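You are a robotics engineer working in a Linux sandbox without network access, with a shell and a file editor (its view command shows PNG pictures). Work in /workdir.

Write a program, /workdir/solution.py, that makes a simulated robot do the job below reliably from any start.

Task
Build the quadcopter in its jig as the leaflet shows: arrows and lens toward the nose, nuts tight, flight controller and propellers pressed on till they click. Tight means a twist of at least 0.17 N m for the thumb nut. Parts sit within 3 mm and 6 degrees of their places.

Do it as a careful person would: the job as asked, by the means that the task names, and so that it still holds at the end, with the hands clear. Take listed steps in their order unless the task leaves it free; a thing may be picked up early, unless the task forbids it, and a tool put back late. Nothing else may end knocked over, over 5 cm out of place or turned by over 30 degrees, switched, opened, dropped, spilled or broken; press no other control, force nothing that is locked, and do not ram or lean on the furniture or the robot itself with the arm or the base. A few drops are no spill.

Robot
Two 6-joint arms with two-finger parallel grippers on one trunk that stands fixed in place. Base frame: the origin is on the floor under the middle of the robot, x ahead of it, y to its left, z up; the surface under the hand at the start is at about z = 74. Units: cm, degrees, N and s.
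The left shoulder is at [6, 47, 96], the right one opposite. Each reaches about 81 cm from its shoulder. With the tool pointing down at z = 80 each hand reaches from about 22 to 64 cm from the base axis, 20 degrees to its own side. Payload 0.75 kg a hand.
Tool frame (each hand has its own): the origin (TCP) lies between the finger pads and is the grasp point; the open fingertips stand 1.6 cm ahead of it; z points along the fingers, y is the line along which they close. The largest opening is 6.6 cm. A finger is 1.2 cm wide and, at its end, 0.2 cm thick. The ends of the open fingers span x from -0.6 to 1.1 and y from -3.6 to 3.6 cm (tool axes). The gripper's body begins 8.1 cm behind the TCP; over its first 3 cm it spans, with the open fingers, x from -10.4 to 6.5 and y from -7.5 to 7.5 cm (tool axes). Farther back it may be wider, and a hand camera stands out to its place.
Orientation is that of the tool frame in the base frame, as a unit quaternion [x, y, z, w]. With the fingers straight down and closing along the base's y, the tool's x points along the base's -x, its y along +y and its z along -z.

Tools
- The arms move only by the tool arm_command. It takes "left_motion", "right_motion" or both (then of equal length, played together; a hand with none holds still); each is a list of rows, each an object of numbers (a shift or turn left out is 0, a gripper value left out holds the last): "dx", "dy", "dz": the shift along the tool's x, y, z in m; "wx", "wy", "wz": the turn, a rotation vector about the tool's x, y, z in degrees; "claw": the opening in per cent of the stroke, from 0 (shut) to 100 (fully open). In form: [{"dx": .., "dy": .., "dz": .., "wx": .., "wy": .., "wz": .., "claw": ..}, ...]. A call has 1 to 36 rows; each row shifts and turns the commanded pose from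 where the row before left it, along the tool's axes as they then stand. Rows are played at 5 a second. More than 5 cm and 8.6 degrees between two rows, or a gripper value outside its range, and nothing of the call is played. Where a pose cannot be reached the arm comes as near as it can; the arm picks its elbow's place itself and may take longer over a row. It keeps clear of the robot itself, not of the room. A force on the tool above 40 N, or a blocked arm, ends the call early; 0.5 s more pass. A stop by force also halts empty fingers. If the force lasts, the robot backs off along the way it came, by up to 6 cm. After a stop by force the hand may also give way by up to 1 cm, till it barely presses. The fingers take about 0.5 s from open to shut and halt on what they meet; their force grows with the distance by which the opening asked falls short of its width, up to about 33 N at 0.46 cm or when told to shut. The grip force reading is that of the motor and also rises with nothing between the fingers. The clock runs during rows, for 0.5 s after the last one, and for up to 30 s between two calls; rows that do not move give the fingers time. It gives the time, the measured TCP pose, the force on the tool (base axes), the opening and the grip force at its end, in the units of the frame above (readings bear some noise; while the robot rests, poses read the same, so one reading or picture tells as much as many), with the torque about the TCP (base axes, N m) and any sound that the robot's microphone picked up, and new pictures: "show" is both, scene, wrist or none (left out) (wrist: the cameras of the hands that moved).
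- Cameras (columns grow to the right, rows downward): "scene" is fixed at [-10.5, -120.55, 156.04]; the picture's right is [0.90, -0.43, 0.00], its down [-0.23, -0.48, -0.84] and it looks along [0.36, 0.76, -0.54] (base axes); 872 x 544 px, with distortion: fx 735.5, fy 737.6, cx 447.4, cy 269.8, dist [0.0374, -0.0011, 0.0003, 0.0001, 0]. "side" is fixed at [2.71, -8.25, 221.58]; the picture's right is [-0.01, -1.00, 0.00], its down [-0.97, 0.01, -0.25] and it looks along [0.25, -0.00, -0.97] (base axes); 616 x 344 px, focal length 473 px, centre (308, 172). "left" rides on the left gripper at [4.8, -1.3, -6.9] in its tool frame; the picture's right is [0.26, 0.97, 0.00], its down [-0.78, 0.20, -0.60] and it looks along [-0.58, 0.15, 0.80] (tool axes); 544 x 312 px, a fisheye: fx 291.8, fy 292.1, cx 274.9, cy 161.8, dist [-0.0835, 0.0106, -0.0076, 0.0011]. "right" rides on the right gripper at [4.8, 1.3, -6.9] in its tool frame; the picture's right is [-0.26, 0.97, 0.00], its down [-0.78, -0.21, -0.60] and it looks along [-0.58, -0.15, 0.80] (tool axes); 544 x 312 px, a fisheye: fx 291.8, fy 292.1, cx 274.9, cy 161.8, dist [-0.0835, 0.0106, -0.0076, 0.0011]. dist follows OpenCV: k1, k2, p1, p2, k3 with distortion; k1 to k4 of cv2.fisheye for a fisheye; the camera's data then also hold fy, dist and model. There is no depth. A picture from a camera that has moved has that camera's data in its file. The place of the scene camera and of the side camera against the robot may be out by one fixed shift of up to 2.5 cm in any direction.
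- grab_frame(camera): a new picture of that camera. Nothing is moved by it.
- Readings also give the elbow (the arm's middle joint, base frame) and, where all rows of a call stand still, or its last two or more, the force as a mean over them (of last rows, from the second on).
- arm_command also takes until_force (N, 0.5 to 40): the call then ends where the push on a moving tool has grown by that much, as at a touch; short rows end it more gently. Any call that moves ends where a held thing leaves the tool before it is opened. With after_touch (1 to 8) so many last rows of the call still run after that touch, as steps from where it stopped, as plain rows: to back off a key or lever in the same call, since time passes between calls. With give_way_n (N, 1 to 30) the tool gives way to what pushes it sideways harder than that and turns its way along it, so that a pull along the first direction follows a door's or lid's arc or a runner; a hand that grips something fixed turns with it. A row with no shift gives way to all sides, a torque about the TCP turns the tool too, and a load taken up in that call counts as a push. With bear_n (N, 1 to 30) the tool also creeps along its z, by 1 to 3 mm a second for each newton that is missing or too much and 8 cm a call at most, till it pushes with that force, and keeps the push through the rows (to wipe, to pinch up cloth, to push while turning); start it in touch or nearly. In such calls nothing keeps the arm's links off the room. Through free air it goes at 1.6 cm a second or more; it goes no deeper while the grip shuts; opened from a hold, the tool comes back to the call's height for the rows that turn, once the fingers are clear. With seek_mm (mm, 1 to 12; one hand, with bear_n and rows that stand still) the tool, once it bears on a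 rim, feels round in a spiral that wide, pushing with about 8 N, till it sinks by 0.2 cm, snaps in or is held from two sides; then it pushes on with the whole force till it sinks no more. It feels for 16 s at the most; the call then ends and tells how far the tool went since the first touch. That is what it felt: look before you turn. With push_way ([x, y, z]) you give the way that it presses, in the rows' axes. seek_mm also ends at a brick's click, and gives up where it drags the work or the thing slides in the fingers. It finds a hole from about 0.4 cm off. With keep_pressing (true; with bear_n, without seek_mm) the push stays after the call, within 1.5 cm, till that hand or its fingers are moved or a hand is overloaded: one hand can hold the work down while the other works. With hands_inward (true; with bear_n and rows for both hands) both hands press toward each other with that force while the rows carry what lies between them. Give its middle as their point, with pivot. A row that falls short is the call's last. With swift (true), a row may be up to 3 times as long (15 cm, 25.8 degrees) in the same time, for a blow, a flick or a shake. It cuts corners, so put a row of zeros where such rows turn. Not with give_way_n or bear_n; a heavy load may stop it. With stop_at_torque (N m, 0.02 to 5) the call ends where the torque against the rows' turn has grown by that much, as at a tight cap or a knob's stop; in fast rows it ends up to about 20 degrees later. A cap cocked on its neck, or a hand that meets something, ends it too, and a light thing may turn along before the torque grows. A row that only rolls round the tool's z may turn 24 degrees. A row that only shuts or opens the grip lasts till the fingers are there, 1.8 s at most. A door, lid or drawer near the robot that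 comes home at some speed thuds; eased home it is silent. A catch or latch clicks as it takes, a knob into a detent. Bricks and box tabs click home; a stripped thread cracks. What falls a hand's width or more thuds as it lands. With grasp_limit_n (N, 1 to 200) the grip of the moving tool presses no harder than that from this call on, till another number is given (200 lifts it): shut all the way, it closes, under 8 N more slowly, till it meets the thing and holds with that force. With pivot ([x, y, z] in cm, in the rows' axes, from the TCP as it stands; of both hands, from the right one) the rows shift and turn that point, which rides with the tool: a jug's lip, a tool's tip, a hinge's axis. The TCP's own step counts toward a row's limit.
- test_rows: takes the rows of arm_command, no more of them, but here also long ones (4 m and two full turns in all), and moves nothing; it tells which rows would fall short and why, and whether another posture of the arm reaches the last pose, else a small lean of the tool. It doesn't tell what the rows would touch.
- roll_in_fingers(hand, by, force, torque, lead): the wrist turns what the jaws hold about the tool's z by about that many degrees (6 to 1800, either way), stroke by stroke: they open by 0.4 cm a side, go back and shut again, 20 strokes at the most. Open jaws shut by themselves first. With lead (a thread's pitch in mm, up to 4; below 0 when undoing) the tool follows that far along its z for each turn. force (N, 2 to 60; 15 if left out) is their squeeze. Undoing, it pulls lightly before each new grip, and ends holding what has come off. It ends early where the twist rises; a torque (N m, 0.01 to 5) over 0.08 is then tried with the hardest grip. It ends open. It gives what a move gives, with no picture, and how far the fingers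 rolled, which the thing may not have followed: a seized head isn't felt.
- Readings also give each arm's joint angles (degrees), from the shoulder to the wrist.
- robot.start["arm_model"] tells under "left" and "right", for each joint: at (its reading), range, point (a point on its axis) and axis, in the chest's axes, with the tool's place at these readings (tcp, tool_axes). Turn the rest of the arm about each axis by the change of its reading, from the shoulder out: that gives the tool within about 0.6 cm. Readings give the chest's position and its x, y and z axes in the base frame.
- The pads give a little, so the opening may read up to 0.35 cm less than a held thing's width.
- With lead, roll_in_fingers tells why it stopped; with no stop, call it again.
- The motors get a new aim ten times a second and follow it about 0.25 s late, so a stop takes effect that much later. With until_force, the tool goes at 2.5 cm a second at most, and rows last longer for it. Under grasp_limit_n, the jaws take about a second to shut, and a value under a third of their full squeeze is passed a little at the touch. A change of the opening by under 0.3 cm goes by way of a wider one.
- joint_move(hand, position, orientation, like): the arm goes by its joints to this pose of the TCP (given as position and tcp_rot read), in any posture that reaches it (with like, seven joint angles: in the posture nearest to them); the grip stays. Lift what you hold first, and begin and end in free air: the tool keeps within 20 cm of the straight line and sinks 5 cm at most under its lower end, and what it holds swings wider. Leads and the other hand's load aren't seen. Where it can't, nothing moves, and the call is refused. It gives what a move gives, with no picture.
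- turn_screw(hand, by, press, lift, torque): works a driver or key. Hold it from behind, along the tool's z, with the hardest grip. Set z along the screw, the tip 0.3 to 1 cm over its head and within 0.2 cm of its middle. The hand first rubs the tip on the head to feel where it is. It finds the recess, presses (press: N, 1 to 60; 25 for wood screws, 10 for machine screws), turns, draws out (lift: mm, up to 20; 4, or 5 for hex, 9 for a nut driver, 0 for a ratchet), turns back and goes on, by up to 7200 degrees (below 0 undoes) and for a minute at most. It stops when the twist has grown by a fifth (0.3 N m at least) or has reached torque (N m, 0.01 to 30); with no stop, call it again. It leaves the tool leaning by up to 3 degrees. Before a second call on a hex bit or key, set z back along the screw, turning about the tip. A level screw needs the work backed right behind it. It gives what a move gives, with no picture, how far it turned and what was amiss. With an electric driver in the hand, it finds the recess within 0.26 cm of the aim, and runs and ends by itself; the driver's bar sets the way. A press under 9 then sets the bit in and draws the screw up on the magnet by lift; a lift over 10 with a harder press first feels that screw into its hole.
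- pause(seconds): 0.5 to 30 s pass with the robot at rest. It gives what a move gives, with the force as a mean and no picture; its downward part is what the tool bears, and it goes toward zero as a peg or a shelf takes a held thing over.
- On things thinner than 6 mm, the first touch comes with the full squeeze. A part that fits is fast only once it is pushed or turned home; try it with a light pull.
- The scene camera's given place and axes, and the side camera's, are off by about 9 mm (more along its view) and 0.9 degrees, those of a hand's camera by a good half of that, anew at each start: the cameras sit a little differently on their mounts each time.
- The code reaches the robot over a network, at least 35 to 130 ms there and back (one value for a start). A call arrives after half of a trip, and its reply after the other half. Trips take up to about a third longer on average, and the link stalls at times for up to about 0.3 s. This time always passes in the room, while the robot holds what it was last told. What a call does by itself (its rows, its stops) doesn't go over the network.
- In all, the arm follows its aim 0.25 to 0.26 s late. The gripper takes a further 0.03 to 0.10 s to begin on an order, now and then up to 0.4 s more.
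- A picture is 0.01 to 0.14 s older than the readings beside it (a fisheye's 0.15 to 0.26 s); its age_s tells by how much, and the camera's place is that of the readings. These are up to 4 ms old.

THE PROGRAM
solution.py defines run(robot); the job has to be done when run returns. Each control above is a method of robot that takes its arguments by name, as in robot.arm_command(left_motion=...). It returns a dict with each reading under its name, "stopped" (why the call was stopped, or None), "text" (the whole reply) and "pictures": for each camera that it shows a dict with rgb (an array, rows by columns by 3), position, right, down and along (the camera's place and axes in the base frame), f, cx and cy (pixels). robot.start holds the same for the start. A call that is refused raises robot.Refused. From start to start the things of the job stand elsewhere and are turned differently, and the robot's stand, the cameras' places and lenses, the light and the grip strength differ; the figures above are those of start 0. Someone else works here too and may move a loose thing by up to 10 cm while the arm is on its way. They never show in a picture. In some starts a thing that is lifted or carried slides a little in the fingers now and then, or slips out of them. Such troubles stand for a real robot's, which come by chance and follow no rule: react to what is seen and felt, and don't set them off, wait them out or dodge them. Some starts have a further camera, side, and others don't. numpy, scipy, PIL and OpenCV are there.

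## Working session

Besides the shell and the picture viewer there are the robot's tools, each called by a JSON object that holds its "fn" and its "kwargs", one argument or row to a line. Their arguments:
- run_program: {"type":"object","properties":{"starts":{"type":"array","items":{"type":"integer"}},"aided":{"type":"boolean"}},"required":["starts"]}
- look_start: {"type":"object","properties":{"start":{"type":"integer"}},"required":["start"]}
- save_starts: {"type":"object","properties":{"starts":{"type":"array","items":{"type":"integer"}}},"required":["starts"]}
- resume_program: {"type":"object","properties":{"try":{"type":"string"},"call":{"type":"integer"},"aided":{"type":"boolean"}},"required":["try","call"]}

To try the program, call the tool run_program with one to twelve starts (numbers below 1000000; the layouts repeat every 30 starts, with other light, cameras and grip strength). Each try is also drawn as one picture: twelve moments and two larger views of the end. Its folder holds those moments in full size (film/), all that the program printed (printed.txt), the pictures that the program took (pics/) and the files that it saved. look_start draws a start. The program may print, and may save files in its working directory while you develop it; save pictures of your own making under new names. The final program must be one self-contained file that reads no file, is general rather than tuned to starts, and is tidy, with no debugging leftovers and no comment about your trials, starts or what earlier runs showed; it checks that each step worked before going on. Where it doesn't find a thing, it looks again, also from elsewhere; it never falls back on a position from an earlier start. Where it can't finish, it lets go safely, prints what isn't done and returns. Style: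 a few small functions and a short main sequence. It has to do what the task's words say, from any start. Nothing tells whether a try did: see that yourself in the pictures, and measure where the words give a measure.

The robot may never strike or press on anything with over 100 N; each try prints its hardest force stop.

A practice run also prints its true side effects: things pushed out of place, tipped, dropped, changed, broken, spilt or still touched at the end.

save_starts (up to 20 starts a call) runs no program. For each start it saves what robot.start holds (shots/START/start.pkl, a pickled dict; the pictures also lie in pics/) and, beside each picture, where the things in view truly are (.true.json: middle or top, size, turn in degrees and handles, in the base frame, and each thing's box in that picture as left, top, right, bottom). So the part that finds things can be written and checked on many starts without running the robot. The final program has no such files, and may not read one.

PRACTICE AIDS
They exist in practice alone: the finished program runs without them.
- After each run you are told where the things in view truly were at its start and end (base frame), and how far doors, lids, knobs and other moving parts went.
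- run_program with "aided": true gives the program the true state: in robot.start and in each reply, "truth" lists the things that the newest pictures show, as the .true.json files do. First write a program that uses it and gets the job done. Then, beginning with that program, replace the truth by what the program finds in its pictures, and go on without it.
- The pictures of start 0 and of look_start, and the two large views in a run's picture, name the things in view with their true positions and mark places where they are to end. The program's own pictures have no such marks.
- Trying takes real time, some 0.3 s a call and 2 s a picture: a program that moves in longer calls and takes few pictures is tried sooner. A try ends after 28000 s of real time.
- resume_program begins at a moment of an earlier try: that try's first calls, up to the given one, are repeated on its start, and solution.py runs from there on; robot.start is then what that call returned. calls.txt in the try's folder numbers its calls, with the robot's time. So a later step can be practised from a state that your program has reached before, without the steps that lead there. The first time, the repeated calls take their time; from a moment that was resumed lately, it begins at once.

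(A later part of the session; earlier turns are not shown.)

```bash
cd /workdir; cat src/c_vision.py src/d_map.py
```

```text
# ---------------------------------------------------------------- fitting models to pictures

class View:
    """A hand camera's picture; T is the best knowledge of the camera's pose."""

    def __init__(self, picture, gain=1.0):
        self.picture, self.gain = picture['rgb'], white_balance(picture['rgb'], gain)
        self.mask = np.zeros(self.picture.shape[:2], np.uint8)
        self.focal = np.array([picture['f'], picture['fy']])
        self.centre = np.array([picture['cx'], picture['cy']])
        self.dist = np.r_[picture['dist'][::-1], 1.0]
        axes = np.array([picture['right'], picture['down'], picture['along']]).T
        self.T = pose(picture['position'], Rotation.from_matrix(axes).as_matrix())

    @property
    def rgb(self):
        return self.picture * np.float32(self.gain)

    def project(self, points):
        """Pixels of points given in the camera's frame."""
        off_axis = np.hypot(points[..., 0], points[..., 1]) + 1e-9
        angle = np.minimum(np.arctan2(off_axis, points[..., 2]), 1.35)
        scale = angle * np.polyval(self.dist, angle ** 2) / off_axis
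        return points[..., :2] * scale[..., None] * self.focal + self.centre

    def pixels(self, points):
        return self.project(move(inv(self.T), points))

    def inside(self, pixels, margin=4):
        height, width = self.mask.shape
        u, v = pixels[..., 0], pixels[..., 1]
        in_lens = norm((pixels - self.centre) / self.focal, axis=-1) < 0.93
        return in_lens & (u > margin) & (u < width - 1 - margin) & (v > margin) & (v < height - 1 - margin)

    def hide(self, model, T, margin=2):
        """Masks what a model, given in the camera's frame, covers."""
        mask = np.zeros_like(self.mask)
        for solid in model.solids:
            corners = move(T, solid.points[solid.faces])
            rings = np.concatenate([np.linspace(corners[:, k - 1], corners[:, k], 6, axis=1) for k in range(3)], 1)
            for ring in np.rint(self.project(rings)).astype(np.int32, order='C'):
                cv2.fillPoly(mask, [ring], 1)
        self.mask = cv2.dilate(mask, cv2.getStructuringElement(cv2.MORPH_ELLIPSE, (2 * margin + 1,) * 2))

    def sees(self, pixels):
        u, v = (np.clip(np.rint(pixels[..., k]), 0, self.mask.shape[1 - k] - 1).astype(int) for k in (0, 1))
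        return self.inside(pixels) & (self.mask[v, u] == 0)

    def colours(self, pixels):
        pixels = pixels.astype(np.float32)
        seen = cv2.remap(np.float32(self.picture), pixels[..., 0], pixels[..., 1], cv2.INTER_LINEAR, borderMode=cv2.BORDER_REPLICATE)
        return seen * np.float32(self.gain)


def white_balance(rgb, default):
    """The gains that give the green table its standard colour."""
    pixels = rgb[::3, ::3].reshape(-1, 3).astype(float)
    red, green, blue = (pixels * default).T
    table = pixels[(green > 1.12 * red) & (green > 0.98 * blue) & (green > 70) & (pixels.max(1) < 250)]
    if len(table) < 500:
        return default
    low, high = np.percentile(table[:, 1], (40, 90))
    return COLOURS['table'][:3] / np.median(table[(table[:, 1] >= low) & (table[:, 1] <= high)], axis=0)


def cast(eye, rays, bodies):
    """What rays from the eye meet first: distance, body, solid and the colour to expect."""
    with np.errstate(divide='ignore'):
        depth = np.where(rays[:, 2] < 0, (TABLE - eye[2]) / rays[:, 2], 1e6) + 3.0
    owner = np.full((len(rays), 2), -1)
    colour = np.tile(np.array(COLOURS['table'], np.float32), (len(rays), 1))
    for b, (model, T) in enumerate(bodies):
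        origin, ways = move(inv(T), eye), rays @ T[:3, :3]
        offsets = model.centres - origin
        along = ways @ offsets.T
        near = (offsets ** 2).sum(1) - np.maximum(along, 0) ** 2 < model.radii ** 2
        for s in np.flatnonzero(near.any(0)):
            solid, ids = model.solids[s], np.flatnonzero(near[:, s])
            slope = ways[ids] @ solid.planes[:, :3].T + 1e-12
            t = -(solid.planes[:, :3] @ origin + solid.planes[:, 3]) / slope
            entries = np.where(slope < 0, t, -1e9)
            entry = entries.max(1)
            hit = (entry < np.where(slope > 0, t, 1e9).min(1)) & (entry > 0) & (entry < depth[ids])
            upward = solid.planes[entries[hit].argmax(1), :3] @ T[2, :3]
            ids = ids[hit]
            depth[ids], owner[ids] = entry[hit], (b, s)
            colour[ids] = solid.colour
            colour[ids, :3] *= 0.65 + 0.35 * np.maximum(upward, 0)[:, None]
    return depth, owner, colour


class Outline:
    """Points on the visible edges of some bodies, with the colours expected on both sides."""

    def __init__(self, view, bodies, others=(), spacing=3.0):
        eye = view.T[:3, 3]
        found = [self.sample(view, model, T, b, spacing) for b, (model, T) in enumerate(bodies)]
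        points, tangents, owner, edge, share = (np.concatenate(a) for a in zip(*found))
        distance = norm(points - eye, axis=1)
        aside = unit(np.cross(tangents, points - eye)) * (1.8 * distance / view.focal[0])[:, None]
        rays = unit(np.concatenate([points + aside, points - aside]) - eye)
        depth, met, colour = (a.reshape(2, len(points), *a.shape[1:]) for a in cast(eye, rays, [*bodies, *others]))
        own = (met == owner).all(2)
        keep = own.any(0) & (own | (depth > distance * 0.985 - 0.05)).all(0)
        keep &= norm(tone(colour[0, :, :3]) - tone(colour[1, :, :3]), axis=1) > 0.09
        pixels = view.pixels(points)
        along = unit(view.pixels(points + 0.01 * tangents) - pixels)
        normals = along[:, ::-1] * (1, -1)
        normals *= np.sign(((view.pixels(points + aside) - pixels) * normals).sum(1))[:, None]
        self.view, self.points, self.pixels, self.normals = view, points[keep], pixels[keep], normals[keep]
        self.sides, self.owner, self.edge, self.share = colour[:, keep], owner[keep], edge[keep], share[keep]
        self.crease = own.all(0)[keep]

    @staticmethod
    def sample(view, model, T, body, spacing):
        eye = move(inv(T), view.T[:3, 3])
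        facing = np.einsum('efk,ek->ef', model.normals, eye - model.ends[:, 0]) > 0
        edges = np.flatnonzero((facing[:, 0] != facing[:, 1]) | (facing.all(1) & model.sharp))
        ends = move(T, model.ends[edges])
        rays = unit(ends - view.T[:3, 3])
        lengths = np.r_[0, np.cumsum(norm(rays[:, 0] - rays[:, 1], axis=1) * view.focal[0])]
        where = np.interp(np.arange(spacing / 2, lengths[-1], spacing), lengths, np.arange(len(lengths)))
        index, share = where.astype(int), where % 1
        way = ends[index, 1] - ends[index, 0]
        points = ends[index, 0] + share[:, None] * way
        keep = view.sees(view.pixels(points))
        edges = edges[index[keep]]
        owner = np.c_[np.full(len(edges), body), model.owner[edges]]
        return points[keep], unit(way[keep]), owner, edges, share[keep]

    def profiles(self, reach):
        """How well the picture shows the expected edge at each half pixel across it, and its slope."""
        offsets = np.arange(-reach - 2.5, reach + 2.6, 0.5)
        line = self.pixels[:, None] + offsets[:, None] * self.normals[:, None]
        along = self.normals[:, None, ::-1] * (1, -1)
        seen = sum(self.view.colours(line + k * along) for k in (-1, 0, 1)) / 3
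        slope = norm(seen[:, 7:-3] - seen[:, 3:-7], axis=2)
        sharp = np.minimum(1.3 * slope / (norm(seen[:, 10:] - seen[:, :-10], axis=2) + 6), 1)
        shade = tone(seen)
        first, second = shade[:, 9:-1], shade[:, 1:-9]
        expected = [under_light(colour[:, None], side) for colour, side in zip(self.sides, (seen[:, 9:-1], seen[:, 1:-9]))]
        step = np.where(self.crease[:, None, None], np.float32([0.2, 0, 0]) * np.sign(
            self.sides[0, :, :1] - self.sides[1, :, :1])[:, None], expected[0] - expected[1])
        change = np.maximum(((first - second) * unit(step)).sum(2), 0)
        agree = change / (norm(first - second, axis=2) + 0.01)
        strength = np.tanh(change / (0.3 * norm(step, axis=2) + 0.05))
        like = np.exp(-(((first - expected[0]) ** 2).sum(2) + ((second - expected[1]) ** 2).sum(2)) / 0.2)
        score = sharp * agree ** 2 * strength * (0.2 + 0.8 * like) * self.view.sees(line[:, 5:-5])
        return offsets[5:-5], score, slope

    def matches(self, reach):
        """For each point the offset to its edge in the picture, and how good that edge is."""
        offsets, score, slope = self.profiles(reach)
        peak = (slope[:, 1:-1] >= slope[:, :-2]) & (slope[:, 1:-1] > slope[:, 2:])
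        rank = score[:, 1:-1] * peak * np.exp(-0.7 * (offsets[1:-1] / reach) ** 2)
        n, best = np.arange(len(rank)), rank.argmax(1) + 1
        before, at, after = slope[n, best - 1], slope[n, best], slope[n, best + 1]
        shift = np.clip(0.25 * (before - after) / np.minimum(before - 2 * at + after, -1e-6), -0.25, 0.25)
        return offsets[best] + shift, score[n, best] * peak[n, best - 1]

    def jacobian(self, frame):
        """Pixels across each edge for each cm and degree that the bodies move in this frame."""
        local = move(inv(frame), self.points)
        steps = np.eye(6) * 0.01
        moved = np.array([self.view.pixels(move(frame @ from_vector(step), local)) for step in steps])
        return np.einsum('jnk,nk->nj', moved - self.pixels, self.normals) / 0.01


def tone(rgb):
    """Colours as brightness and two tints; brightness counts little, as it changes with the light."""
    return np.log(rgb + 25) @ np.array([[0.17, 0.707, -0.408], [0.17, -0.707, -0.408], [0.17, 0, 0.816]], np.float32)


def under_light(colour, seen):
    """The tone nearest to a seen colour that a colour (with its shine) may take in shade or glare."""
    colour, shine = colour[..., :3], colour[..., 3]
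    glare = np.clip(seen.min(-1) - 1.05 * colour.min(-1), 0, 500 * shine)
    expected = tone(np.minimum(colour + glare[..., None], 255))
    expected[..., 0] += np.clip(tone(seen)[..., 0] - expected[..., 0], -0.16 - shine / 2, 0.04 + shine / 3)
    return expected


class Fit:
    """Fits bodies that move together with a frame; spread is the doubt about that frame's pose."""

    def __init__(self, view, bodies, frame, spread, others=(), reach=10, spacing=3.0):
        self.view, self.others, self.spacing = view, others, spacing
        self.bodies = [(model, inv(frame) @ T) for model, T in bodies]
        self.start = self.T = frame
        spread = np.asarray(spread, float)
        self.prior = np.diag(spread ** -2.0) if spread.ndim == 1 else inv(spread)
        self.information, self.score, self.count = np.zeros((6, 6)), 0.0, 0
        if reach > 4:
            self.search(reach)
        for reach in (4, 2.5, 2):
            self.refine(reach)

    def outline(self):
        return Outline(self.view, [(model, self.T @ T) for model, T in self.bodies], self.others, self.spacing)

    def search(self, reach):
        """Tries many poses at once and narrows down on the best."""
        outline = self.outline()
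        if len(outline.points) < 8:
            return
        pick = slice(None, None, len(outline.points) // 300 + 1)
        score, J = outline.profiles(reach)[1][pick].astype(np.float32), outline.jacobian(self.T)[pick]
        doubt = inv(self.prior + J.T @ J / len(J) / reach ** 2)
        random, best, n = np.random.default_rng(0), np.zeros((1, 6)), np.arange(len(J))
        for scale, blur in ((1.0, 4.0), (0.4, 3.0), (0.2, 2.0), (0.1, 1.0)):
            smooth = cv2.GaussianBlur(score, (0, 1), blur) * blur ** 0.5
            smooth[:, [0, -1]] = 0
            tries = best[random.integers(len(best), size=1500)]
            tries = np.r_[best, tries + scale * random.multivariate_normal(np.zeros(6), doubt, 1500)]
            index = np.clip(np.rint(2 * (tries @ J.T + reach)), 0, 4 * reach).astype(int)
            merit = smooth[n, index].mean(1) - 0.004 * np.einsum('ti,ij,tj->t', tries, self.prior, tries)
            best = tries[np.argsort(-merit)[:12]]
        self.T = self.T @ from_vector(best[0])

    def refine(self, reach):
        outline = self.outline()
        self.count = len(outline.points)
        if self.count < 8:
            self.score = 0.0
            return
        (offset, quality), J = outline.matches(reach), outline.jacobian(self.T)
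        drift, step = to_vector(inv(self.start) @ self.T), np.zeros(6)
        for width in np.array([0.6, 0.45, 0.3, 0.3, 0.3]) * reach:
            weight = quality / (1 + ((offset - J @ step) / width) ** 2) ** 2
            self.information = (J.T * weight) @ J * EDGE_WEIGHT
            step = np.linalg.solve(self.information + self.prior,
                                   (J.T * weight) @ offset * EDGE_WEIGHT - self.prior @ drift)
        self.T = self.T @ from_vector(step)
        self.agreement = (quality > 0.2) * np.exp(-0.5 * (offset - J @ step) ** 2)
        self.score, self.last = float(self.agreement.mean()), outline

    @property
    def doubt(self):
        return inv(self.information + self.prior)


# ---------------------------------------------------------------- finding things on the table

CLASSES = dict(table=('table',), dark=('carbon', 'black', 'navy'), board=('board',), white=('white',),
               grey=('silver', 'disc', 'steel'), red=('red',), orange=('orange', 'anodised'), brass=('brass', 'yellow'),
               blue=('blue', 'seat'), pcb=('pcb',))
CLASS_OF = {paint: i for i, paints in enumerate(CLASSES.values()) for paint in paints}
BARE = CLASS_OF['table']
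CELL, CORNER, CELLS = 0.2, np.array([14.0, -76.0]), (390, 750)
LAYERS = np.array([0.3, 1.1, 2.0, 3.0])


def cells_of(points):
    index = np.rint((points[..., :2] - CORNER) / CELL).astype(int)
    return np.clip(index[..., 0], 0, CELLS[0] - 1), np.clip(index[..., 1], 0, CELLS[1] - 1)


@lru_cache
def cell_centres():
    return np.moveaxis(np.indices(CELLS), 0, -1) * CELL + CORNER


def on_table(places, height=0.0):
    return np.insert(places, 2, TABLE + height, -1)


@lru_cache
def class_table():
    """How well each colour, in 64 steps a channel, fits each class in shade, light or glare."""
    seen = tone(np.moveaxis(np.indices((64, 64, 64)), 0, -1).astype(np.float32) * 4 + 2)
    misfit = np.full((64, 64, 64, len(CLASSES)), np.inf, np.float32)
    for paint, c in CLASS_OF.items():
        *colour, shine = COLOURS[paint]
        for light, glare in [*zip((0.45, 0.6, 0.72, 0.85, 1, 1.12), [0] * 6), *zip([1] * 4, (100, 200, 350, 500))]:
            expected = tone(np.minimum(light * np.float32(colour) + glare * shine, 255).astype(np.float32))
            rare = 0.012 * (1 - light) ** 2 + 2e-5 * glare * (shine > 0)
            misfit[..., c] = np.minimum(misfit[..., c], ((seen - expected) ** 2 * (0.5, 1, 1)).sum(-1) + rare)
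    return np.exp((misfit.min(-1, keepdims=True) - misfit) / 0.004)


def classes_of(rgb):
    return class_table()[tuple(np.moveaxis(np.minimum(rgb, 255).astype(int) // 4, -1, 0))]


def from_above(model, T, grid):
    """Height and solid of a model's top over the points of a grid; the solid is -1 beside it."""
    height, which = np.full(len(grid), -np.inf), np.full(len(grid), -1)
    for s, solid in enumerate(model.solids):
        corners = move(T, solid.points)[:, :2]
        ids = np.flatnonzero(((grid >= corners.min(0)) & (grid <= corners.max(0))).all(1))
        planes = solid.planes @ inv(T)
        rise = np.where(abs(planes[:, 2]) < 1e-6, 1e-6, planes[:, 2])
        z = -(grid[ids] @ planes[:, :2].T + planes[:, 3]) / rise
        top = np.where(rise > 0, z, np.inf).min(1)
        hit = (top >= np.where(rise < 0, z, -np.inf).max(1)) & (top > height[ids])
        height[ids[hit]], which[ids[hit]] = top[hit], s
    return height, which


def plan_of(model, T):
    """The height of a model's top above the table, and its solid, in each cell."""
    height, which = from_above(model, T, cell_centres().reshape(-1, 2))
    return np.maximum(height - TABLE, 0).reshape(CELLS), which.reshape(CELLS)


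def pattern(model, rest):
    """What a resting model looks like from above: for each colour class its points and layers."""
    corners = move(rest, model.ends.reshape(-1, 3))[:, :2]
    step = max(0.2, np.sqrt(np.ptp(corners, axis=0).prod()) / 30)
    axes = [np.arange(low - 2 - 2 * step, high + 2 + 2 * step, step) for low, high in zip(corners.min(0), corners.max(0))]
    grid = np.stack(np.meshgrid(*axes, indexing='ij'), -1)
    height, which = (a.reshape(grid.shape[:2]) for a in from_above(model, rest, grid.reshape(-1, 2)))
    classes = np.array([CLASS_OF[solid.paint] for solid in model.solids] + [-1])[which]
    layer = abs(np.maximum(height, 0)[..., None] - LAYERS).argmin(-1)
    low = (which >= 0) & (height < 3.5)
    away = cv2.distanceTransform((~low).astype(np.uint8), cv2.DIST_L2, 3) * step
    areas = {int(c): (classes == c) & low for c in np.unique(classes[low])}
    areas = {c: area for c, area in areas.items() if area.sum() * step ** 2 > 0.7}
    areas[BARE] = (which < 0) & (away > 0.6) & (away < 0.9 + step)
    return {c: (grid[area][::area.sum() // 70 + 1], layer[area][::area.sum() // 70 + 1]) for c, area in areas.items()}


def sight(view, points):
    """The pixels of some points, and how much this picture tells about each."""
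    distance, pixels = norm(points - view.T[:3, 3], axis=-1), view.pixels(points)
    steep = (view.T[2, 3] - points[..., 2]) / distance
    return pixels, steep ** 4 * (30 / np.maximum(distance, 20)) ** 2 * (view.sees(pixels) & (steep > 0.4))


class Mosaic:
    """The share of pictures that show each colour class at each cell and at a few heights."""

    def __init__(self, views):
        self.shares = np.zeros((len(LAYERS), *CELLS, len(CLASSES)), np.float32)
        self.ground, total = np.zeros(CELLS), np.zeros((len(LAYERS), *CELLS, 1), np.float32)
        for view in views:
            classes = classes_of(view.rgb)
            coarse = sight(view, on_table(cell_centres()[::10, ::10]))[1] > 0
            shown = cv2.resize(cv2.dilate(coarse.astype(np.uint8), np.ones((5, 5))), CELLS[::-1], interpolation=cv2.INTER_NEAREST)
            for (k, z), cells in itertools.product(enumerate(LAYERS), np.array_split(np.argwhere(shown), 6)):
                pixels, weight = sight(view, on_table(cells * CELL + CORNER, z))
                (i, j), (u, v), weight = cells[weight > 0].T, np.rint(pixels[weight > 0]).astype(int).T, weight[weight > 0, None]
                self.shares[k, i, j] += classes[v, u] * weight
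                total[k, i, j] += weight
        self.shares /= total + 1e-6

    def explain(self, model, T):
        """Counts what a known thing shows of itself as bare ground."""
        height, which = plan_of(model, T)
        own = classes_of(np.array([solid.colour[:3] for solid in model.solids]))[which[which >= 0]]
        shares = self.shares[:, which >= 0]
        bare = np.maximum(shares[..., BARE], 0.8 * (shares * own).max(-1))
        self.shares[:, which >= 0] = shares * (1 - 0.7 * own ** 0.5)
        self.shares[:, which >= 0, BARE] = bare
        self.ground = np.maximum(self.ground, height)

    def bare(self):
        """The cells where there is nothing but the table and known things."""
        cells = (self.shares[0, ..., BARE] > 0.5) | (self.ground > 0)
        return cv2.morphologyEx(cells.astype(np.uint8), cv2.MORPH_CLOSE, np.ones((13, 13))) > 0

    def search(self, model, rest, yaws, allowed, count, step=1):
        """The best places for a model, as (score, pose)."""
        def match(places, turn, stride):
            shares = [self.shares[layer[::stride], *cells_of(places[:, None] + (points[::stride] - anchor) @ turn.T), c]
                      for c, (points, layer) in areas.items()]
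            return np.exp(np.mean([np.log(0.85 * share + 0.15).mean(1) + 0.3 * np.log(share.mean(1) + 0.02) for share in shares], axis=0))

        areas = pattern(model, rest)
        key = min((c for c in areas if c != BARE), key=lambda c: (self.shares[1, ..., c] * allowed).sum())
        anchor = areas[key][0][norm(areas[key][0] - areas[key][0].mean(0), axis=1).argmin()]
        near = self.shares[..., key].max(0) * allowed > 0.25
        near[np.arange(CELLS[0]) % step > 0] = near[:, np.arange(CELLS[1]) % step > 0] = False
        found, best, cells = [], [], cell_centres()[near]
        for yaw in yaws:
            turn = rot('z', yaw)[:2, :2]
            places = cells[np.argsort(-match(cells, turn, 7))[:4000 // len(yaws) + 100]]
            found += [(score, place, yaw) for score, place in zip(match(places, turn, 1), places) if score > 0.2]
        apart = max(1.6, 0.3 * (model.high - model.low).max())
        found.sort(key=lambda item: -item[0])
        while found and len(best) < count:
            score, place, yaw = found[0]
            best.append((float(score), flat(*place - rot('z', yaw)[:2, :2] @ anchor, TABLE, yaw) @ rest))
            found = [item for item in found if abs(item[1] - place).max() > apart or abs(wrapped(item[2] - yaw)) > 120]
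        return best
```

```bash
cd /workdir; cat src/e_arm.py src/f_space.py
```

```text
# ---------------------------------------------------------------- the arms

SHOULDERS = {'left': np.array([6.0, 47, 96]), 'right': np.array([6.0, -47, 96])}
READING_SIGNS = {'left': np.array([-1, 1, 1, -1, 1, -1]), 'right': np.ones(6)}
LIMITS = np.array([[-110, -60, 30, -130, 10, -170], [110, 69, 160, 130, 120, 170]])
# An arm's errors: the joints' offsets, their give under weight and the camera's mount.
ERROR_DOUBT = np.r_[[4.0] * 6, 0, [0.3] * 4, 0, [0.5] * 6] + 1e-3
SAG = np.array([0, -1.42, -1.1, -1.0, -1.0, 0])
FRICTION, LOADED_FRICTION = np.array([0.27, 0.1, 0.15, 0.1, 0.12, 0.22]), np.array([0, 0.78, 0.45, 0, 0, 0])
OPEN = 6.6


def chain(side, q):
    """The tool's pose, and a point and the axis of each joint."""
    turret = rot('z', q[0])
    upper = turret @ rot('y', q[1])
    fore = upper @ rot('y', q[2] - 90)
    rolled = fore @ rot('x', q[3])
    hand = rolled @ rot('y', q[4])
    shoulder = SHOULDERS[side]
    elbow = shoulder + upper @ (6, 0, 30)
    wrist = elbow + 30 * fore[:, 0]
    return (pose(wrist + 20 * hand[:, 0], hand @ rot('x', q[5]) @ rot('y', 90)),
            np.array([shoulder, shoulder, elbow, wrist, wrist, wrist]),
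            np.array([turret[:, 2], turret[:, 1], turret[:, 1], fore[:, 0], rolled[:, 1], hand[:, 0]]))


def forward(side, q):
    return chain(side, q)[0]


def backward(side, T):
    """The joint angles for one pose of the tool or for many; nan beyond reach."""
    x, y, z = wrist = np.moveaxis(T[..., :3, 3] - 20 * T[..., :3, 2] - SHOULDERS[side], -1, 0)
    reach, upper, crank = norm(wrist, axis=0), np.hypot(6, 30), np.degrees(np.arctan2(6, 30))
    reach = np.where((reach > 5) & (reach < upper + 30), reach, np.nan)
    turn = np.degrees(np.arctan2(y, x))
    lean = np.degrees(np.arctan2(np.hypot(x, y), z) - np.arccos((upper ** 2 + reach ** 2 - 900) / (2 * upper * reach))) - crank
    bend = np.degrees(np.arccos((reach ** 2 - upper ** 2 - 900) / (60 * upper))) + crank
    M = np.moveaxis(rot('y', 90 - lean - bend) @ rot('z', -turn) @ T[..., :3, :3] @ rot('y', -90), (-2, -1), (0, 1))
    hand = np.degrees([np.arctan2(M[1, 0], -M[2, 0]), np.arccos(np.clip(M[0, 0], -1, 1)), np.arctan2(M[0, 1], M[0, 2])])
    return np.stack([turn, lean, bend, *hand], -1)


def jacobian(side, q, point):
    """How a point of the tool shifts and turns with each degree of each joint, in base axes."""
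    _, origins, axes = chain(side, q)
    return np.r_[np.radians(np.cross(axes, point - origins).T), axes.T]


def levers(side, q):
    """The lever that the hand's weight has on each joint; about 1 for the outstretched arm."""
    return -jacobian(side, q, move(forward(side, q), (0, 0, -10)))[2]


def true_joints(side, raw, errors):
    return raw + errors[:6] + errors[6:12] * levers(side, raw)


class Hand:
    """One arm. raw is what its motors read, aim what they were told and q where the joints truly are."""

    def __init__(self, robot, side):
        self.robot, self.side = robot, side
        self.errors, self.sightings, self.heading, self.gain = np.zeros(18), [], np.zeros(6), 1.0
        self.parked, self.load, self.held, self.width, self.sounds = False, None, None, 0, ''
        self.read(robot.start)
        self.aim = self.raw
        self.mount = inv(forward(side, self.raw)) @ View(robot.start['pictures'][side]).T

    def read(self, reply):
        side = self.side
        raw = np.delete(reply[f'{side}_joint angles'], 2) * READING_SIGNS[side]
        told, T = pose(reply[f'{side}_position'], Rotation.from_quat(reply[f'{side}_tcp_rot']).as_matrix()), forward(side, raw)
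        miss = np.r_[told[:3, 3] - T[:3, 3], to_vector(told @ inv(T))[3:]]
        weight = np.array([8, 8, 8, 1, 1, 1])
        J = jacobian(side, raw, T[:3, 3]) * weight[:, None]
        self.raw = raw + np.linalg.solve(J.T @ J + np.eye(6), J.T @ (miss * weight))
        self.opening, self.reply = reply[f'{side}_width'], reply
        self.sounds += str(reply.get('heard') or '')
        if reply.get('heard'): print('    HEARD', reply['heard'])  #D

    @property
    def q(self):
        return true_joints(self.side, self.raw, self.errors)

    @property
    def T(self):
        return self.pose(self.q)

    @property
    def clicked(self):
        return 'snap' in self.sounds or 'click' in self.sounds

    @property
    def camera(self):
        """The camera's pose in the tool's frame."""
        return self.mount @ from_vector(self.errors[12:])

    def pose(self, q):
        return forward(self.side, q)

    def camera_at(self, raw):
        return self.pose(true_joints(self.side, raw, self.errors)) @ self.camera

    def to_raw(self, q):
        return q - self.errors[:6] - self.errors[6:12] * levers(self.side, q - self.errors[:6])

    def margins(self, T):
        """How far each joint is from its limits with the tool at these poses."""
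        q = backward(self.side, T)
        low, high = LIMITS[0] + np.maximum(self.errors[:6], 0), LIMITS[1] + np.minimum(self.errors[:6], 0)
        return np.nan_to_num(np.minimum(q - low, high - q), nan=-1)

    def reach(self, T):
        return backward(self.side, T) if self.margins(T).min() > 0 else None

    def strain(self, T):
        """How awkward these poses of the tool are; inf beyond reach."""
        margins = self.margins(T)
        return np.where(margins.min(-1) > 0, 4 * (np.maximum(1 - margins / (10, 5, 12, 10, 20, 8), 0) ** 2).sum(-1), np.inf)

    def lead(self, q, heading):
        """How far the aim must lie ahead of joints that move this way, against weight and friction."""
        lever = levers(self.side, q)
        return SAG * lever + heading * (FRICTION + LOADED_FRICTION * abs(lever))

    def send(self, tool, **arguments):
        """Makes a call, and raises a mishap if it was cut short or the load has gone."""
        try:
            self.read(getattr(self.robot, tool)(**arguments))
            trouble = self.reply['stopped']
        except self.robot.Refused as refusal:
            trouble = str(refusal)
        if trouble:
            self.aim = self.raw + self.lead(self.q, 0)
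        if self.load and self.opening < self.width - 0.5:
            thing, self.load = self.load, None
            thing.T = self.T @ self.held
            raise Lost(thing, 'slipped out')
        if trouble:
            raise Mishap(trouble)

    def play(self, aims, opening=None, rest=0, **options):
        """Leads the motors through some aims, in rows as long as the robot allows."""
        poses, start, turn = [forward(self.side, self.aim)], self.aim, 20 if options.get('swift') else 8
        for aim in aims:
            length = to_vector(inv(poses[-1]) @ forward(self.side, aim))
            count = int(max(norm(length[:3]) / 4.5, norm(length[3:]) / turn, (abs(aim - start) / (8, 8, 8, 8, 8, turn)).max())) + 1
            while True:
                part = [forward(self.side, q) for q in np.linspace(start, aim, count + 1)]
                steps = np.array([to_vector(inv(a) @ b) for a, b in itertools.pairwise(part)])
                if norm(steps[:, :3], axis=1).max() < 4.9 and norm(steps[:, 3:], axis=1).max() < turn + 0.5:
                    break
                count += 1
            poses, start = poses + part[1:], aim
        poses += poses[-1:] * max(rest, len(poses) == 1)
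        steps = [to_vector(inv(a) @ b) / (100, 100, 100, 1, 1, 1) for a, b in itertools.pairwise(poses)]
        rows = [dict(zip(('dx', 'dy', 'dz', 'wx', 'wy', 'wz'), step.round(7).tolist())) for step in steps]
        if opening is not None:
            rows[0]['claw'] = float(np.clip(100 * opening / OPEN, 0, 100))
        self.aim = start
        for first in range(0, len(rows), 36):
            self.send('arm_command', **{f'{self.side}_motion': rows[first:first + 36]}, **options)

    def follow(self, path, **options):
        """Moves the true joints along a path."""
        aims, last = [], self.q
        for q in path:
            self.heading = np.where(abs(q - last) > 0.02, np.sign(q - last), self.heading)
            aims.append(self.to_raw(q) + self.lead(q, self.heading))
            last = q
        self.play(aims, **options)

    def line(self, goal, step=1.0, **options):
        """Moves the tool straight to a pose, by about one step a row."""
        start = self.T
        way = to_vector(inv(start) @ goal)
        count = int(max(norm(way[:3]), norm(way[3:]) / 4) / step) + 1
        path = backward(self.side, np.array([blend(start, goal, (k + 1) / count) for k in range(count)]))
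        self.follow(path[np.isfinite(path).all(1)], **options)

    def fingers(self, opening, **options):
        self.play([], opening=opening, rest=2, **options)

    def jump(self, aim):
        """Gives the motors an aim outright, which is more exact than rows that add up to it."""
        T, self.aim = forward(self.side, aim), aim
        self.send('joint_move', hand=self.side, position=T[:3, 3].tolist(),
                  orientation=Rotation.from_matrix(T[:3, :3]).as_quat().tolist(),
                  like=np.insert(aim * READING_SIGNS[self.side], 2, 0).tolist())

    def step(self, goal, steady=False):
        """A short exact move of the tool; when steady, the arm doesn't swing sideways."""
        q = backward(self.side, goal)
        if not np.isfinite(q).all():
            raise Mishap('a pose is out of reach')
        self.heading = np.sign(q - self.q) * (abs(q - self.q) > 0.03)
        self.heading[0] *= not steady
        self.jump(self.to_raw(q) + self.lead(q, self.heading))

    def close_in(self, goal, tolerance=0.13):
        """Comes down on a pose, and again with a better aim for as long as the tool ends off it."""
        bias = np.zeros(3)
        for _ in range(4):
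            self.step(pose((0, 0, 0.9) - bias) @ goal)
            self.step(pose(-bias) @ goal)
            miss = (self.T - goal)[:3, 3]
            print('    miss', (10 * miss).round(1))  #D
            if abs(miss).max() < tolerance:
                break
            bias = np.clip(bias + 0.6 * miss, -0.3, 0.3)

    def relax(self):
        """Takes back whatever push the arm has, without moving it."""
        self.jump(self.raw + self.lead(self.q, 0))

    def look(self):
        self.play([], rest=1, show='wrist')
        view = View(self.reply['pictures'][self.side], self.gain)
        view.T, view.hand, view.raw, self.gain = self.camera_at(self.raw), self, self.raw, view.gain
        view.hide(fingers_model(round(self.opening, 1)), inv(self.camera), 3 if self.errors.any() else 14)
        return view


# ---------------------------------------------------------------- keeping clear

@lru_cache(maxsize=64)
def surface(model, spacing):
    """Points spread over a model's faces."""
    points = []
    for solid in model.solids:
        for corners in solid.points[solid.faces]:
            n = int(norm(corners - np.roll(corners, 1, 0), axis=1).max() / spacing * 2) + 1
            points.append(np.array([(i, j, n - i - j) for i in range(n + 1) for j in range(n + 1 - i)]) @ corners / n)
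    points = np.concatenate(points)
    return points[np.unique(np.rint(points / spacing), axis=0, return_index=True)[1]]


GRIPPER = Model(box(-2.6, 3.1, -7.5, 7.5, -10.5, -7.8, 'black'), box(-10.5, -2, -3.1, 3.1, -14, -9.5, 'black'),
                box(-3.5, 3.5, -3.5, 3.5, -23, -10.5, 'black'),
                Solid([(x, y, z) for x, z in ((3, -7.6), (5.2, -6.2), (6.7, -7.5), (5.5, -9.5)) for y in (-2.6, 2.6)], 'black'))
BODY = surface(GRIPPER, 1.1)
FINGERS = np.r_[surface(Model(*fingers_model(0.02).solids[::2]), 0.35), surface(Model(*fingers_model(0.02).solids[1::2]), 0.7)]


def gripper_points(opening):
    return np.r_[FINGERS + np.sign(FINGERS[:, 1:2]) * (0, opening / 2, 0), BODY]


def clearance(points, bodies, enough=3.0, floor=TABLE):
    """The least distance of some points from the table and from some bodies."""
    least = min(enough, points[:, 2].min() - floor)
    for model, T in bodies:
        local = move(inv(T), points)
        local = local[((local > model.low - least) & (local < model.high + least)).all(1)] if least > 0 else local[:0]
        for solid, centre, radius in zip(model.solids, model.centres, model.radii) if len(local) else ():
            near = local[norm(local - centre, axis=1) < radius + least]
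            if len(near):
                least = min(least, (near @ solid.planes[:, :3].T + solid.planes[:, 3]).max(1).min())
    return least


def raised(hand, q, height):
    """The posture with the tool higher up and drawn in as far as that needs."""
    T = lifted(forward(hand.side, q), height)
    inward = unit((SHOULDERS[hand.side] - T[:3, 3]) * (1, 1, 0))
    postures = (backward(hand.side, pose(inward * way) @ T) for way in (0, height / 3, height))
    return next((p for p in postures if p[2] > min(q[2], 30) - 1 and p[4] > 5), q - (0, height, 0, 0, 0, 0))


def route(hand, goal, bodies, points):
    """Postures that lead to the goal with as much room as its two ends leave."""
    def room(q):
        return clearance(move(hand.pose(q), points), bodies)

    def worst(path):
        steps = [np.linspace(a, b, int(abs(b - a).max() / 2.5) + 3)[1:-1] for a, b in itertools.pairwise(path)]
        return min(room(q) - min(3.0, *(near + 0.2 * norm(q - end) for end, near in ends)) for q in np.concatenate(steps))

    ends, tried = [(q, room(q)) for q in (hand.q, goal)], []
    for up, down in ((0, 0), (4, 0), (0, 4), (4, 4), (8, 8), (14, 14), (22, 22)):
        path = [hand.q] + [raised(hand, q, height) for q, height in ((hand.q, up), (goal, down)) if height] + [goal]
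        tried.append((worst(path), path[1:]))
        if tried[-1][0] > -0.3:
            break
    return max(tried, key=lambda item: item[0])[1]


def viewpoints(hand, point, distances, leans=(0, 20, 40), swings=(0,), rolls=range(-180, 180, 30)):
    """Postures in which the camera sees a point past the fingers, with their distance and lean."""
    sight = inv(pose(hand.camera[:3, 3], rot('y', -22)))
    bearing = np.degrees(np.arctan2(*(np.asarray(point) - SHOULDERS[hand.side])[1::-1]))
    for distance, lean, swing, roll in itertools.product(distances, leans, swings, rolls):
        R = rot('z', bearing + swing) @ rot('y', 180 - lean) @ rot('z', roll)
        q = hand.reach(pose(point - distance * R[:, 2], R) @ sight)
        if q is not None:
            yield q, distance, lean
```

```bash
cd /workdir; cat src/g_survey.py src/h_parts.py
```

```text
# ---------------------------------------------------------------- learning the arms' errors and the table

UNEXPLORED = (Model(box(20, 95, -75, 75, 0, 7, 'table'),
                    Solid([(x, y, z) for x, z in ((60, 0), (70, 30), (95, 30), (95, 0)) for y in (-45, 45)], 'white')),
              flat(0, 0, TABLE))


class Kind:
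    """How things of one kind lie about: their rests, the point they stand on and the doubt in their pose."""

    def __init__(self, yaws, doubt=(0.3, 0.3, 0.15, 1, 1, 6), rests=(np.eye(4),), foot=(0, 0, 0), step=1):
        self.yaws, self.doubt, self.rests, self.foot, self.step = yaws, np.diag(np.square(doubt)), rests, foot, step


ANY_YAW, SQUARE = range(0, 360, 8), range(-16, 17, 2)
KINDS = dict(
    jig=Kind(SQUARE), leaflet=Kind(SQUARE, (0.5, 0.5, 0.1, 0.3, 2, 2), step=3), rack=Kind(SQUARE, step=2), rail=Kind(SQUARE, step=2),
    arm=Kind(range(0, 360, 4), (0.3, 0.3, 0.6, 6, 4, 3), [pose((0, 0, 0.6), rot('y', -4.5))], (MOTOR, 0, 0)),
    propeller=Kind(range(0, 180, 4), (0.3, 0.3, 0.15, 3, 4, 3), step=2),
    board=Kind(ANY_YAW), controller=Kind(ANY_YAW), camera=Kind(ANY_YAW, (0.3, 0.3, 0.15, 1, 1, 12)), plate=Kind(range(0, 90, 6)),
    spacer=Kind([0], (0.3, 0.3, 0.15, 1, 1, 0.01)), nut=Kind([0], (0.3, 0.3, 0.15, 1, 1, 0.01)))


class Thing:
    def __init__(self, name, T):
        self.name, self.model, self.T, self.source = name, MODELS[name], T, T
        self.kind = name.split()[-1]
        self.doubt, self.fixed, self.mounted = KINDS[self.kind].doubt, name in ('jig', 'leaflet', 'rack', 'rail'), name == 'jig'

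    @property
    def body(self):
        return self.model, self.T

    @property
    def middle(self):
        return move(self.T, (self.model.low + self.model.high) / 2)


class Bench:
    """The two hands and all that is known to be on the table."""

    def __init__(self, robot):
        self.hands = [Hand(robot, side) for side in ('left', 'right')]
        self.jig, self.things, self.filled, self.bare = None, [], [], np.zeros(CELLS, bool)
        self.lost, self.setbacks, self.random = [], 0, np.random.default_rng(0)

    def bodies(self, *without):
        return [thing.body for thing in self.things if thing not in without] or [UNEXPLORED]

    def go(self, hand, goal, opening=None):
        """Takes a hand to a posture, with the other one out of the way."""
        if goal is None:
            raise Mishap('a pose is out of reach')
        other = self.hands[hand is self.hands[0]]
        if not other.parked:
            self.park(other)
        self.travel(hand, goal, opening)

    def travel(self, hand, goal, opening=None):
        points = gripper_points(OPEN if opening is not None else hand.opening)
        if hand.load:
            points = np.r_[points, move(hand.held, surface(hand.load.model, 0.7))]
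        hand.follow(route(hand, goal, self.bodies(hand.load), points), opening=opening, swift=not hand.load)
        hand.jump(hand.aim)
        hand.parked = False

    def park(self, hand):
        self.travel(hand, np.array([35 if hand.side == 'left' else -35, -15, 110, 0, 70, 0.0]))
        hand.parked = True

    def clear_viewpoints(self, hand, point, *args, **options):
        points, bodies = gripper_points(OPEN), self.bodies()
        return [item for item in viewpoints(hand, point, *args, **options)
                if clearance(move(hand.pose(item[0]), points), bodies) > 2]

    def look_at(self, hand, point, distance):
        """A picture of a point from about this distance, as steep and as soon as can be had."""
        options = self.clear_viewpoints(hand, point, distance * np.array([1, 1.2, 1.5]), leans=(10, 25, 40, 50))
        if options:
            costs = [abs(q - hand.q).max() / 8 + far + lean / 2 + 20 * (abs(q - hand.q).max() < 10) for q, far, lean in options]
            self.go(hand, options[np.argmin(costs + self.random.uniform(0, 5, len(costs)))][0], OPEN)
            return hand.look()


def calibrate(bench):
    """Finds the errors of both arms, and the jig's place, that explain all sightings of the jig."""
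    def residuals(x):
        jig, found = inv(flat(x[0], x[1], TABLE, x[2])), []
        for hand, errors in zip(bench.hands, x[3:].reshape(2, -1) * ERROR_DOUBT):
            hand.errors = errors
            found += [weight @ to_vector(jig @ hand.camera_at(raw) @ seen) for raw, seen, weight in hand.sightings]
        return np.concatenate([x[3:], *found])

    start = np.r_[bench.jig.T[:2, 3], yaw_of(bench.jig.T), *(hand.errors / ERROR_DOUBT for hand in bench.hands)]
    x = least_squares(residuals, start, loss='soft_l1', f_scale=3, max_nfev=25, ftol=1e-4).x
    bench.jig.T = flat(x[0], x[1], TABLE, x[2])
    residuals(x)


def sight_jig(bench, hand, view):
    """Looks for the jig in a picture and, if it is there, notes how it lies to the camera."""
    def guesses():
        if bench.jig:
            yield bench.jig.T
        for _, T in Mosaic([view]).search(MODELS['jig'], np.eye(4), range(-12, 13, 4), np.ones(CELLS), 2, step=3):
            yield T

    for T in guesses():
        for reach, spread in ((36, 2.5), (14, 1.0), (6, 0.5)):
            fit = Fit(view, [(MODELS['jig'], T)], T, spread * np.array([1, 1, 1, 2, 2, 2]), reach=reach)
            T = fit.T
        if fit.score > 0.45 and fit.count > 150:
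            bench.jig = bench.jig or Thing('jig', T)
            doubt = 4 * fit.doubt + np.diag(np.array([0.03, 0.03, 0.03, 0.06, 0.06, 0.06]) ** 2)
            hand.sightings.append((view.raw, inv(view.T) @ T, np.linalg.cholesky(inv(doubt)).T))
            return True
    return False


def learn_arm(bench, hand):
    """Views the jig from many postures to learn where the hand truly is; gives the pictures."""
    views, way = [], np.sign(SHOULDERS[hand.side][1])
    for y in (0, -10, 10):
        middle = bench.jig.T[:3, 3] if bench.jig else np.array([48, 4 * way, TABLE])
        views.append(bench.look_at(hand, middle + (0, way * y, 0), 34))
        if views[-1] and sight_jig(bench, hand, views[-1]):
            break
    else:
        raise Unfinished('the jig was not found')
    calibrate(bench)
    options = bench.clear_viewpoints(hand, bench.jig.T[:3, 3], (22, 30, 42), (10, 30, 50), (-35, 0, 35), range(-150, 151, 60))
    postures, chosen = np.array([q for q, _, _ in options]), [hand.q]
    for _ in range(9):
        apart = norm((postures[:, None] - chosen) / (20, 15, 25, 30, 30, 130), axis=2).min(1)
        chosen.append(postures[apart.argmax()])
    for q in sorted(chosen[1:], key=lambda q: q[5] * np.sign(-hand.q[5] or 1)):
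        bench.go(hand, q, OPEN)
        views.append(hand.look())
        if sight_jig(bench, hand, views[-1]):
            calibrate(bench)
    if len(hand.sightings) < 5:
        raise Unfinished('the jig was not seen well enough')
    return [view for view in views if view]


# ---------------------------------------------------------------- finding the parts

FIXTURES = ['leaflet', 'rack', 'rail']
PARTS = (['orange arm', 'silver arm', 'orange propeller', 'white propeller'] * 2 + ['spacer', 'nut'] * 4
         + ['power board', 'flight controller', 'camera', 'top plate'])
VIEW_DOUBT = np.diag(np.array([0.15, 0.15, 0.1, 0.2, 0.2, 0.3]) ** 2)


def observe(thing, view, others, reach=10, least=0.35):
    """Corrects a thing's pose from a picture that shows it; gives the fit."""
    fit = Fit(view, [thing.body], thing.T, thing.doubt + VIEW_DOUBT, others, reach, spacing=2.0)
    if fit.score > least and fit.count > 20:
        thing.T, thing.doubt = fit.T, 3 * fit.doubt
    return fit


def confirm(thing, views, others):
    """Fits a thing to the pictures that show it best and tells how well they bear it out."""
    corners = move(thing.T, surface(thing.model, thing.model.radii.max() / 3))
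    corners = corners[corners[:, 2] < TABLE + 8]

    def worth(view):
        way = view.T[:3, 3] - corners.mean(0)
        return view.sees(view.pixels(corners)).mean() ** 2 * unit(way)[2] / norm(way)

    best = [view for view in sorted(views, key=worth)[-4:] if worth(view) > 0.003][::-1]
    scores = sorted(observe(thing, view, others).score for view in best)
    return np.mean(scores[-2:]) if scores else 0.0


def candidates(mosaic, name, allowed, count):
    """Places where the mosaic may show a thing of this name, as (score, thing)."""
    kind = KINDS[name.split()[-1]]
    for rest in kind.rests:
        for score, T in mosaic.search(MODELS[name], rest, kind.yaws, allowed, count, kind.step):
            yield score, Thing(name, lifted(T, min(mosaic.ground[cells_of(move(T, kind.foot))], 1.3)))


def identify(bench, mosaic, views, names, allowed, guesses=()):
    """Finds the things named in some pictures, by the mosaic or among some guesses, and adds them to the bench."""
    names, taken, found = list(names), np.zeros(CELLS, bool), []
    options = [item for name in dict.fromkeys(names)
               for item in candidates(mosaic, name, allowed & (mosaic.ground < 1.5), 2 * names.count(name) + 1)]
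    options += [(0.7, thing) for thing in guesses]
    ranked = [(score * confirm(thing, views, bench.bodies()) ** 2, thing) for score, thing in options]
    for merit, thing in sorted(ranked, key=lambda item: -item[0]):
        area = plan_of(*thing.body)[1] >= 0
        known = any(other.name == thing.name and norm(other.middle - thing.middle) < 1.2 for other in bench.things)
        covered = (taken | (mosaic.ground > 1.5) & (thing not in guesses))[area]
        thing.merit = merit,  #D
        if merit > 0.12 and thing.name in names and not known and covered.sum() < 0.3 * len(covered):
            taken |= area
            names.remove(thing.name)
            found.append(thing)
        elif merit > 0.05 and thing.name in names:  #D
            print('    rejected', thing.name, round(merit, 2), thing.middle.round(1))  #D
    print('   found', [(t.name, round(float(t.merit[0]), 2), t.middle.round(1).tolist()) for t in found], 'missing', names)  #D
    for thing in found:
        mosaic.explain(*thing.body)
    bench.things += found


def missing(bench, names):
    return list((Counter(names) - Counter(thing.name for thing in bench.things)).elements())


def scan(bench, area, views, enough):
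    """Adds pictures to some views till each place of an area has been seen well enough."""
    places = on_table(cell_centres()[::15, ::15][area[::15, ::15]])
    lack = np.full(len(places), float(enough)) - sum(sight(view, places)[1] for view in views)
    for hand in sorted(bench.hands, key=lambda hand: hand.parked):
        while len(todo := places[(lack > 0) & (places[:, 1] * np.sign(SHOULDERS[hand.side][1]) > -4)]):
            crowds = norm(todo[:, None] - todo, axis=2) < 12
            point = todo[crowds[(crowds.sum(1) - 0.4 * norm(todo - hand.T[:3, 3], axis=1)).argmax()]].mean(0)
            lack -= 0.4 * enough * (norm(places - point, axis=1) < max(8, norm(todo - point, axis=1).min() + 3))
            if view := bench.look_at(hand, point, 28):
                views.append(view)
                lack -= sight(view, places)[1]


def find(bench, views, area, guesses=()):
    """Looks in some pictures of an area for all that is missing."""
    mosaic = Mosaic(views)
    for thing in bench.things:
        mosaic.explain(*thing.body)
    if fixtures := missing(bench, FIXTURES):
        identify(bench, mosaic, views, fixtures, area)
    identify(bench, mosaic, views, missing(bench, PARTS), area, guesses)
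    bench.bare[area] = mosaic.bare()[area]


def survey(bench, views=()):
    """Scans all that the hands can reach and finds the loose parts anew; scans again if some are missing."""
    places = cell_centres()
    beyond = np.minimum(*(norm(places - shoulder[:2], axis=2) for shoulder in SHOULDERS.values())) - 75
    beyond, views = np.max([beyond, 25 - places[..., 0], abs(places[..., 1]) - 64], axis=0), list(views)
    for enough in (0.9, 2.2):
        scan(bench, beyond < 0, views, enough)
        bench.things = [thing for thing in bench.things if thing.fixed or thing.mounted] or [bench.jig]
        find(bench, views, beyond < 6)
        if not missing(bench, PARTS):
            break
```

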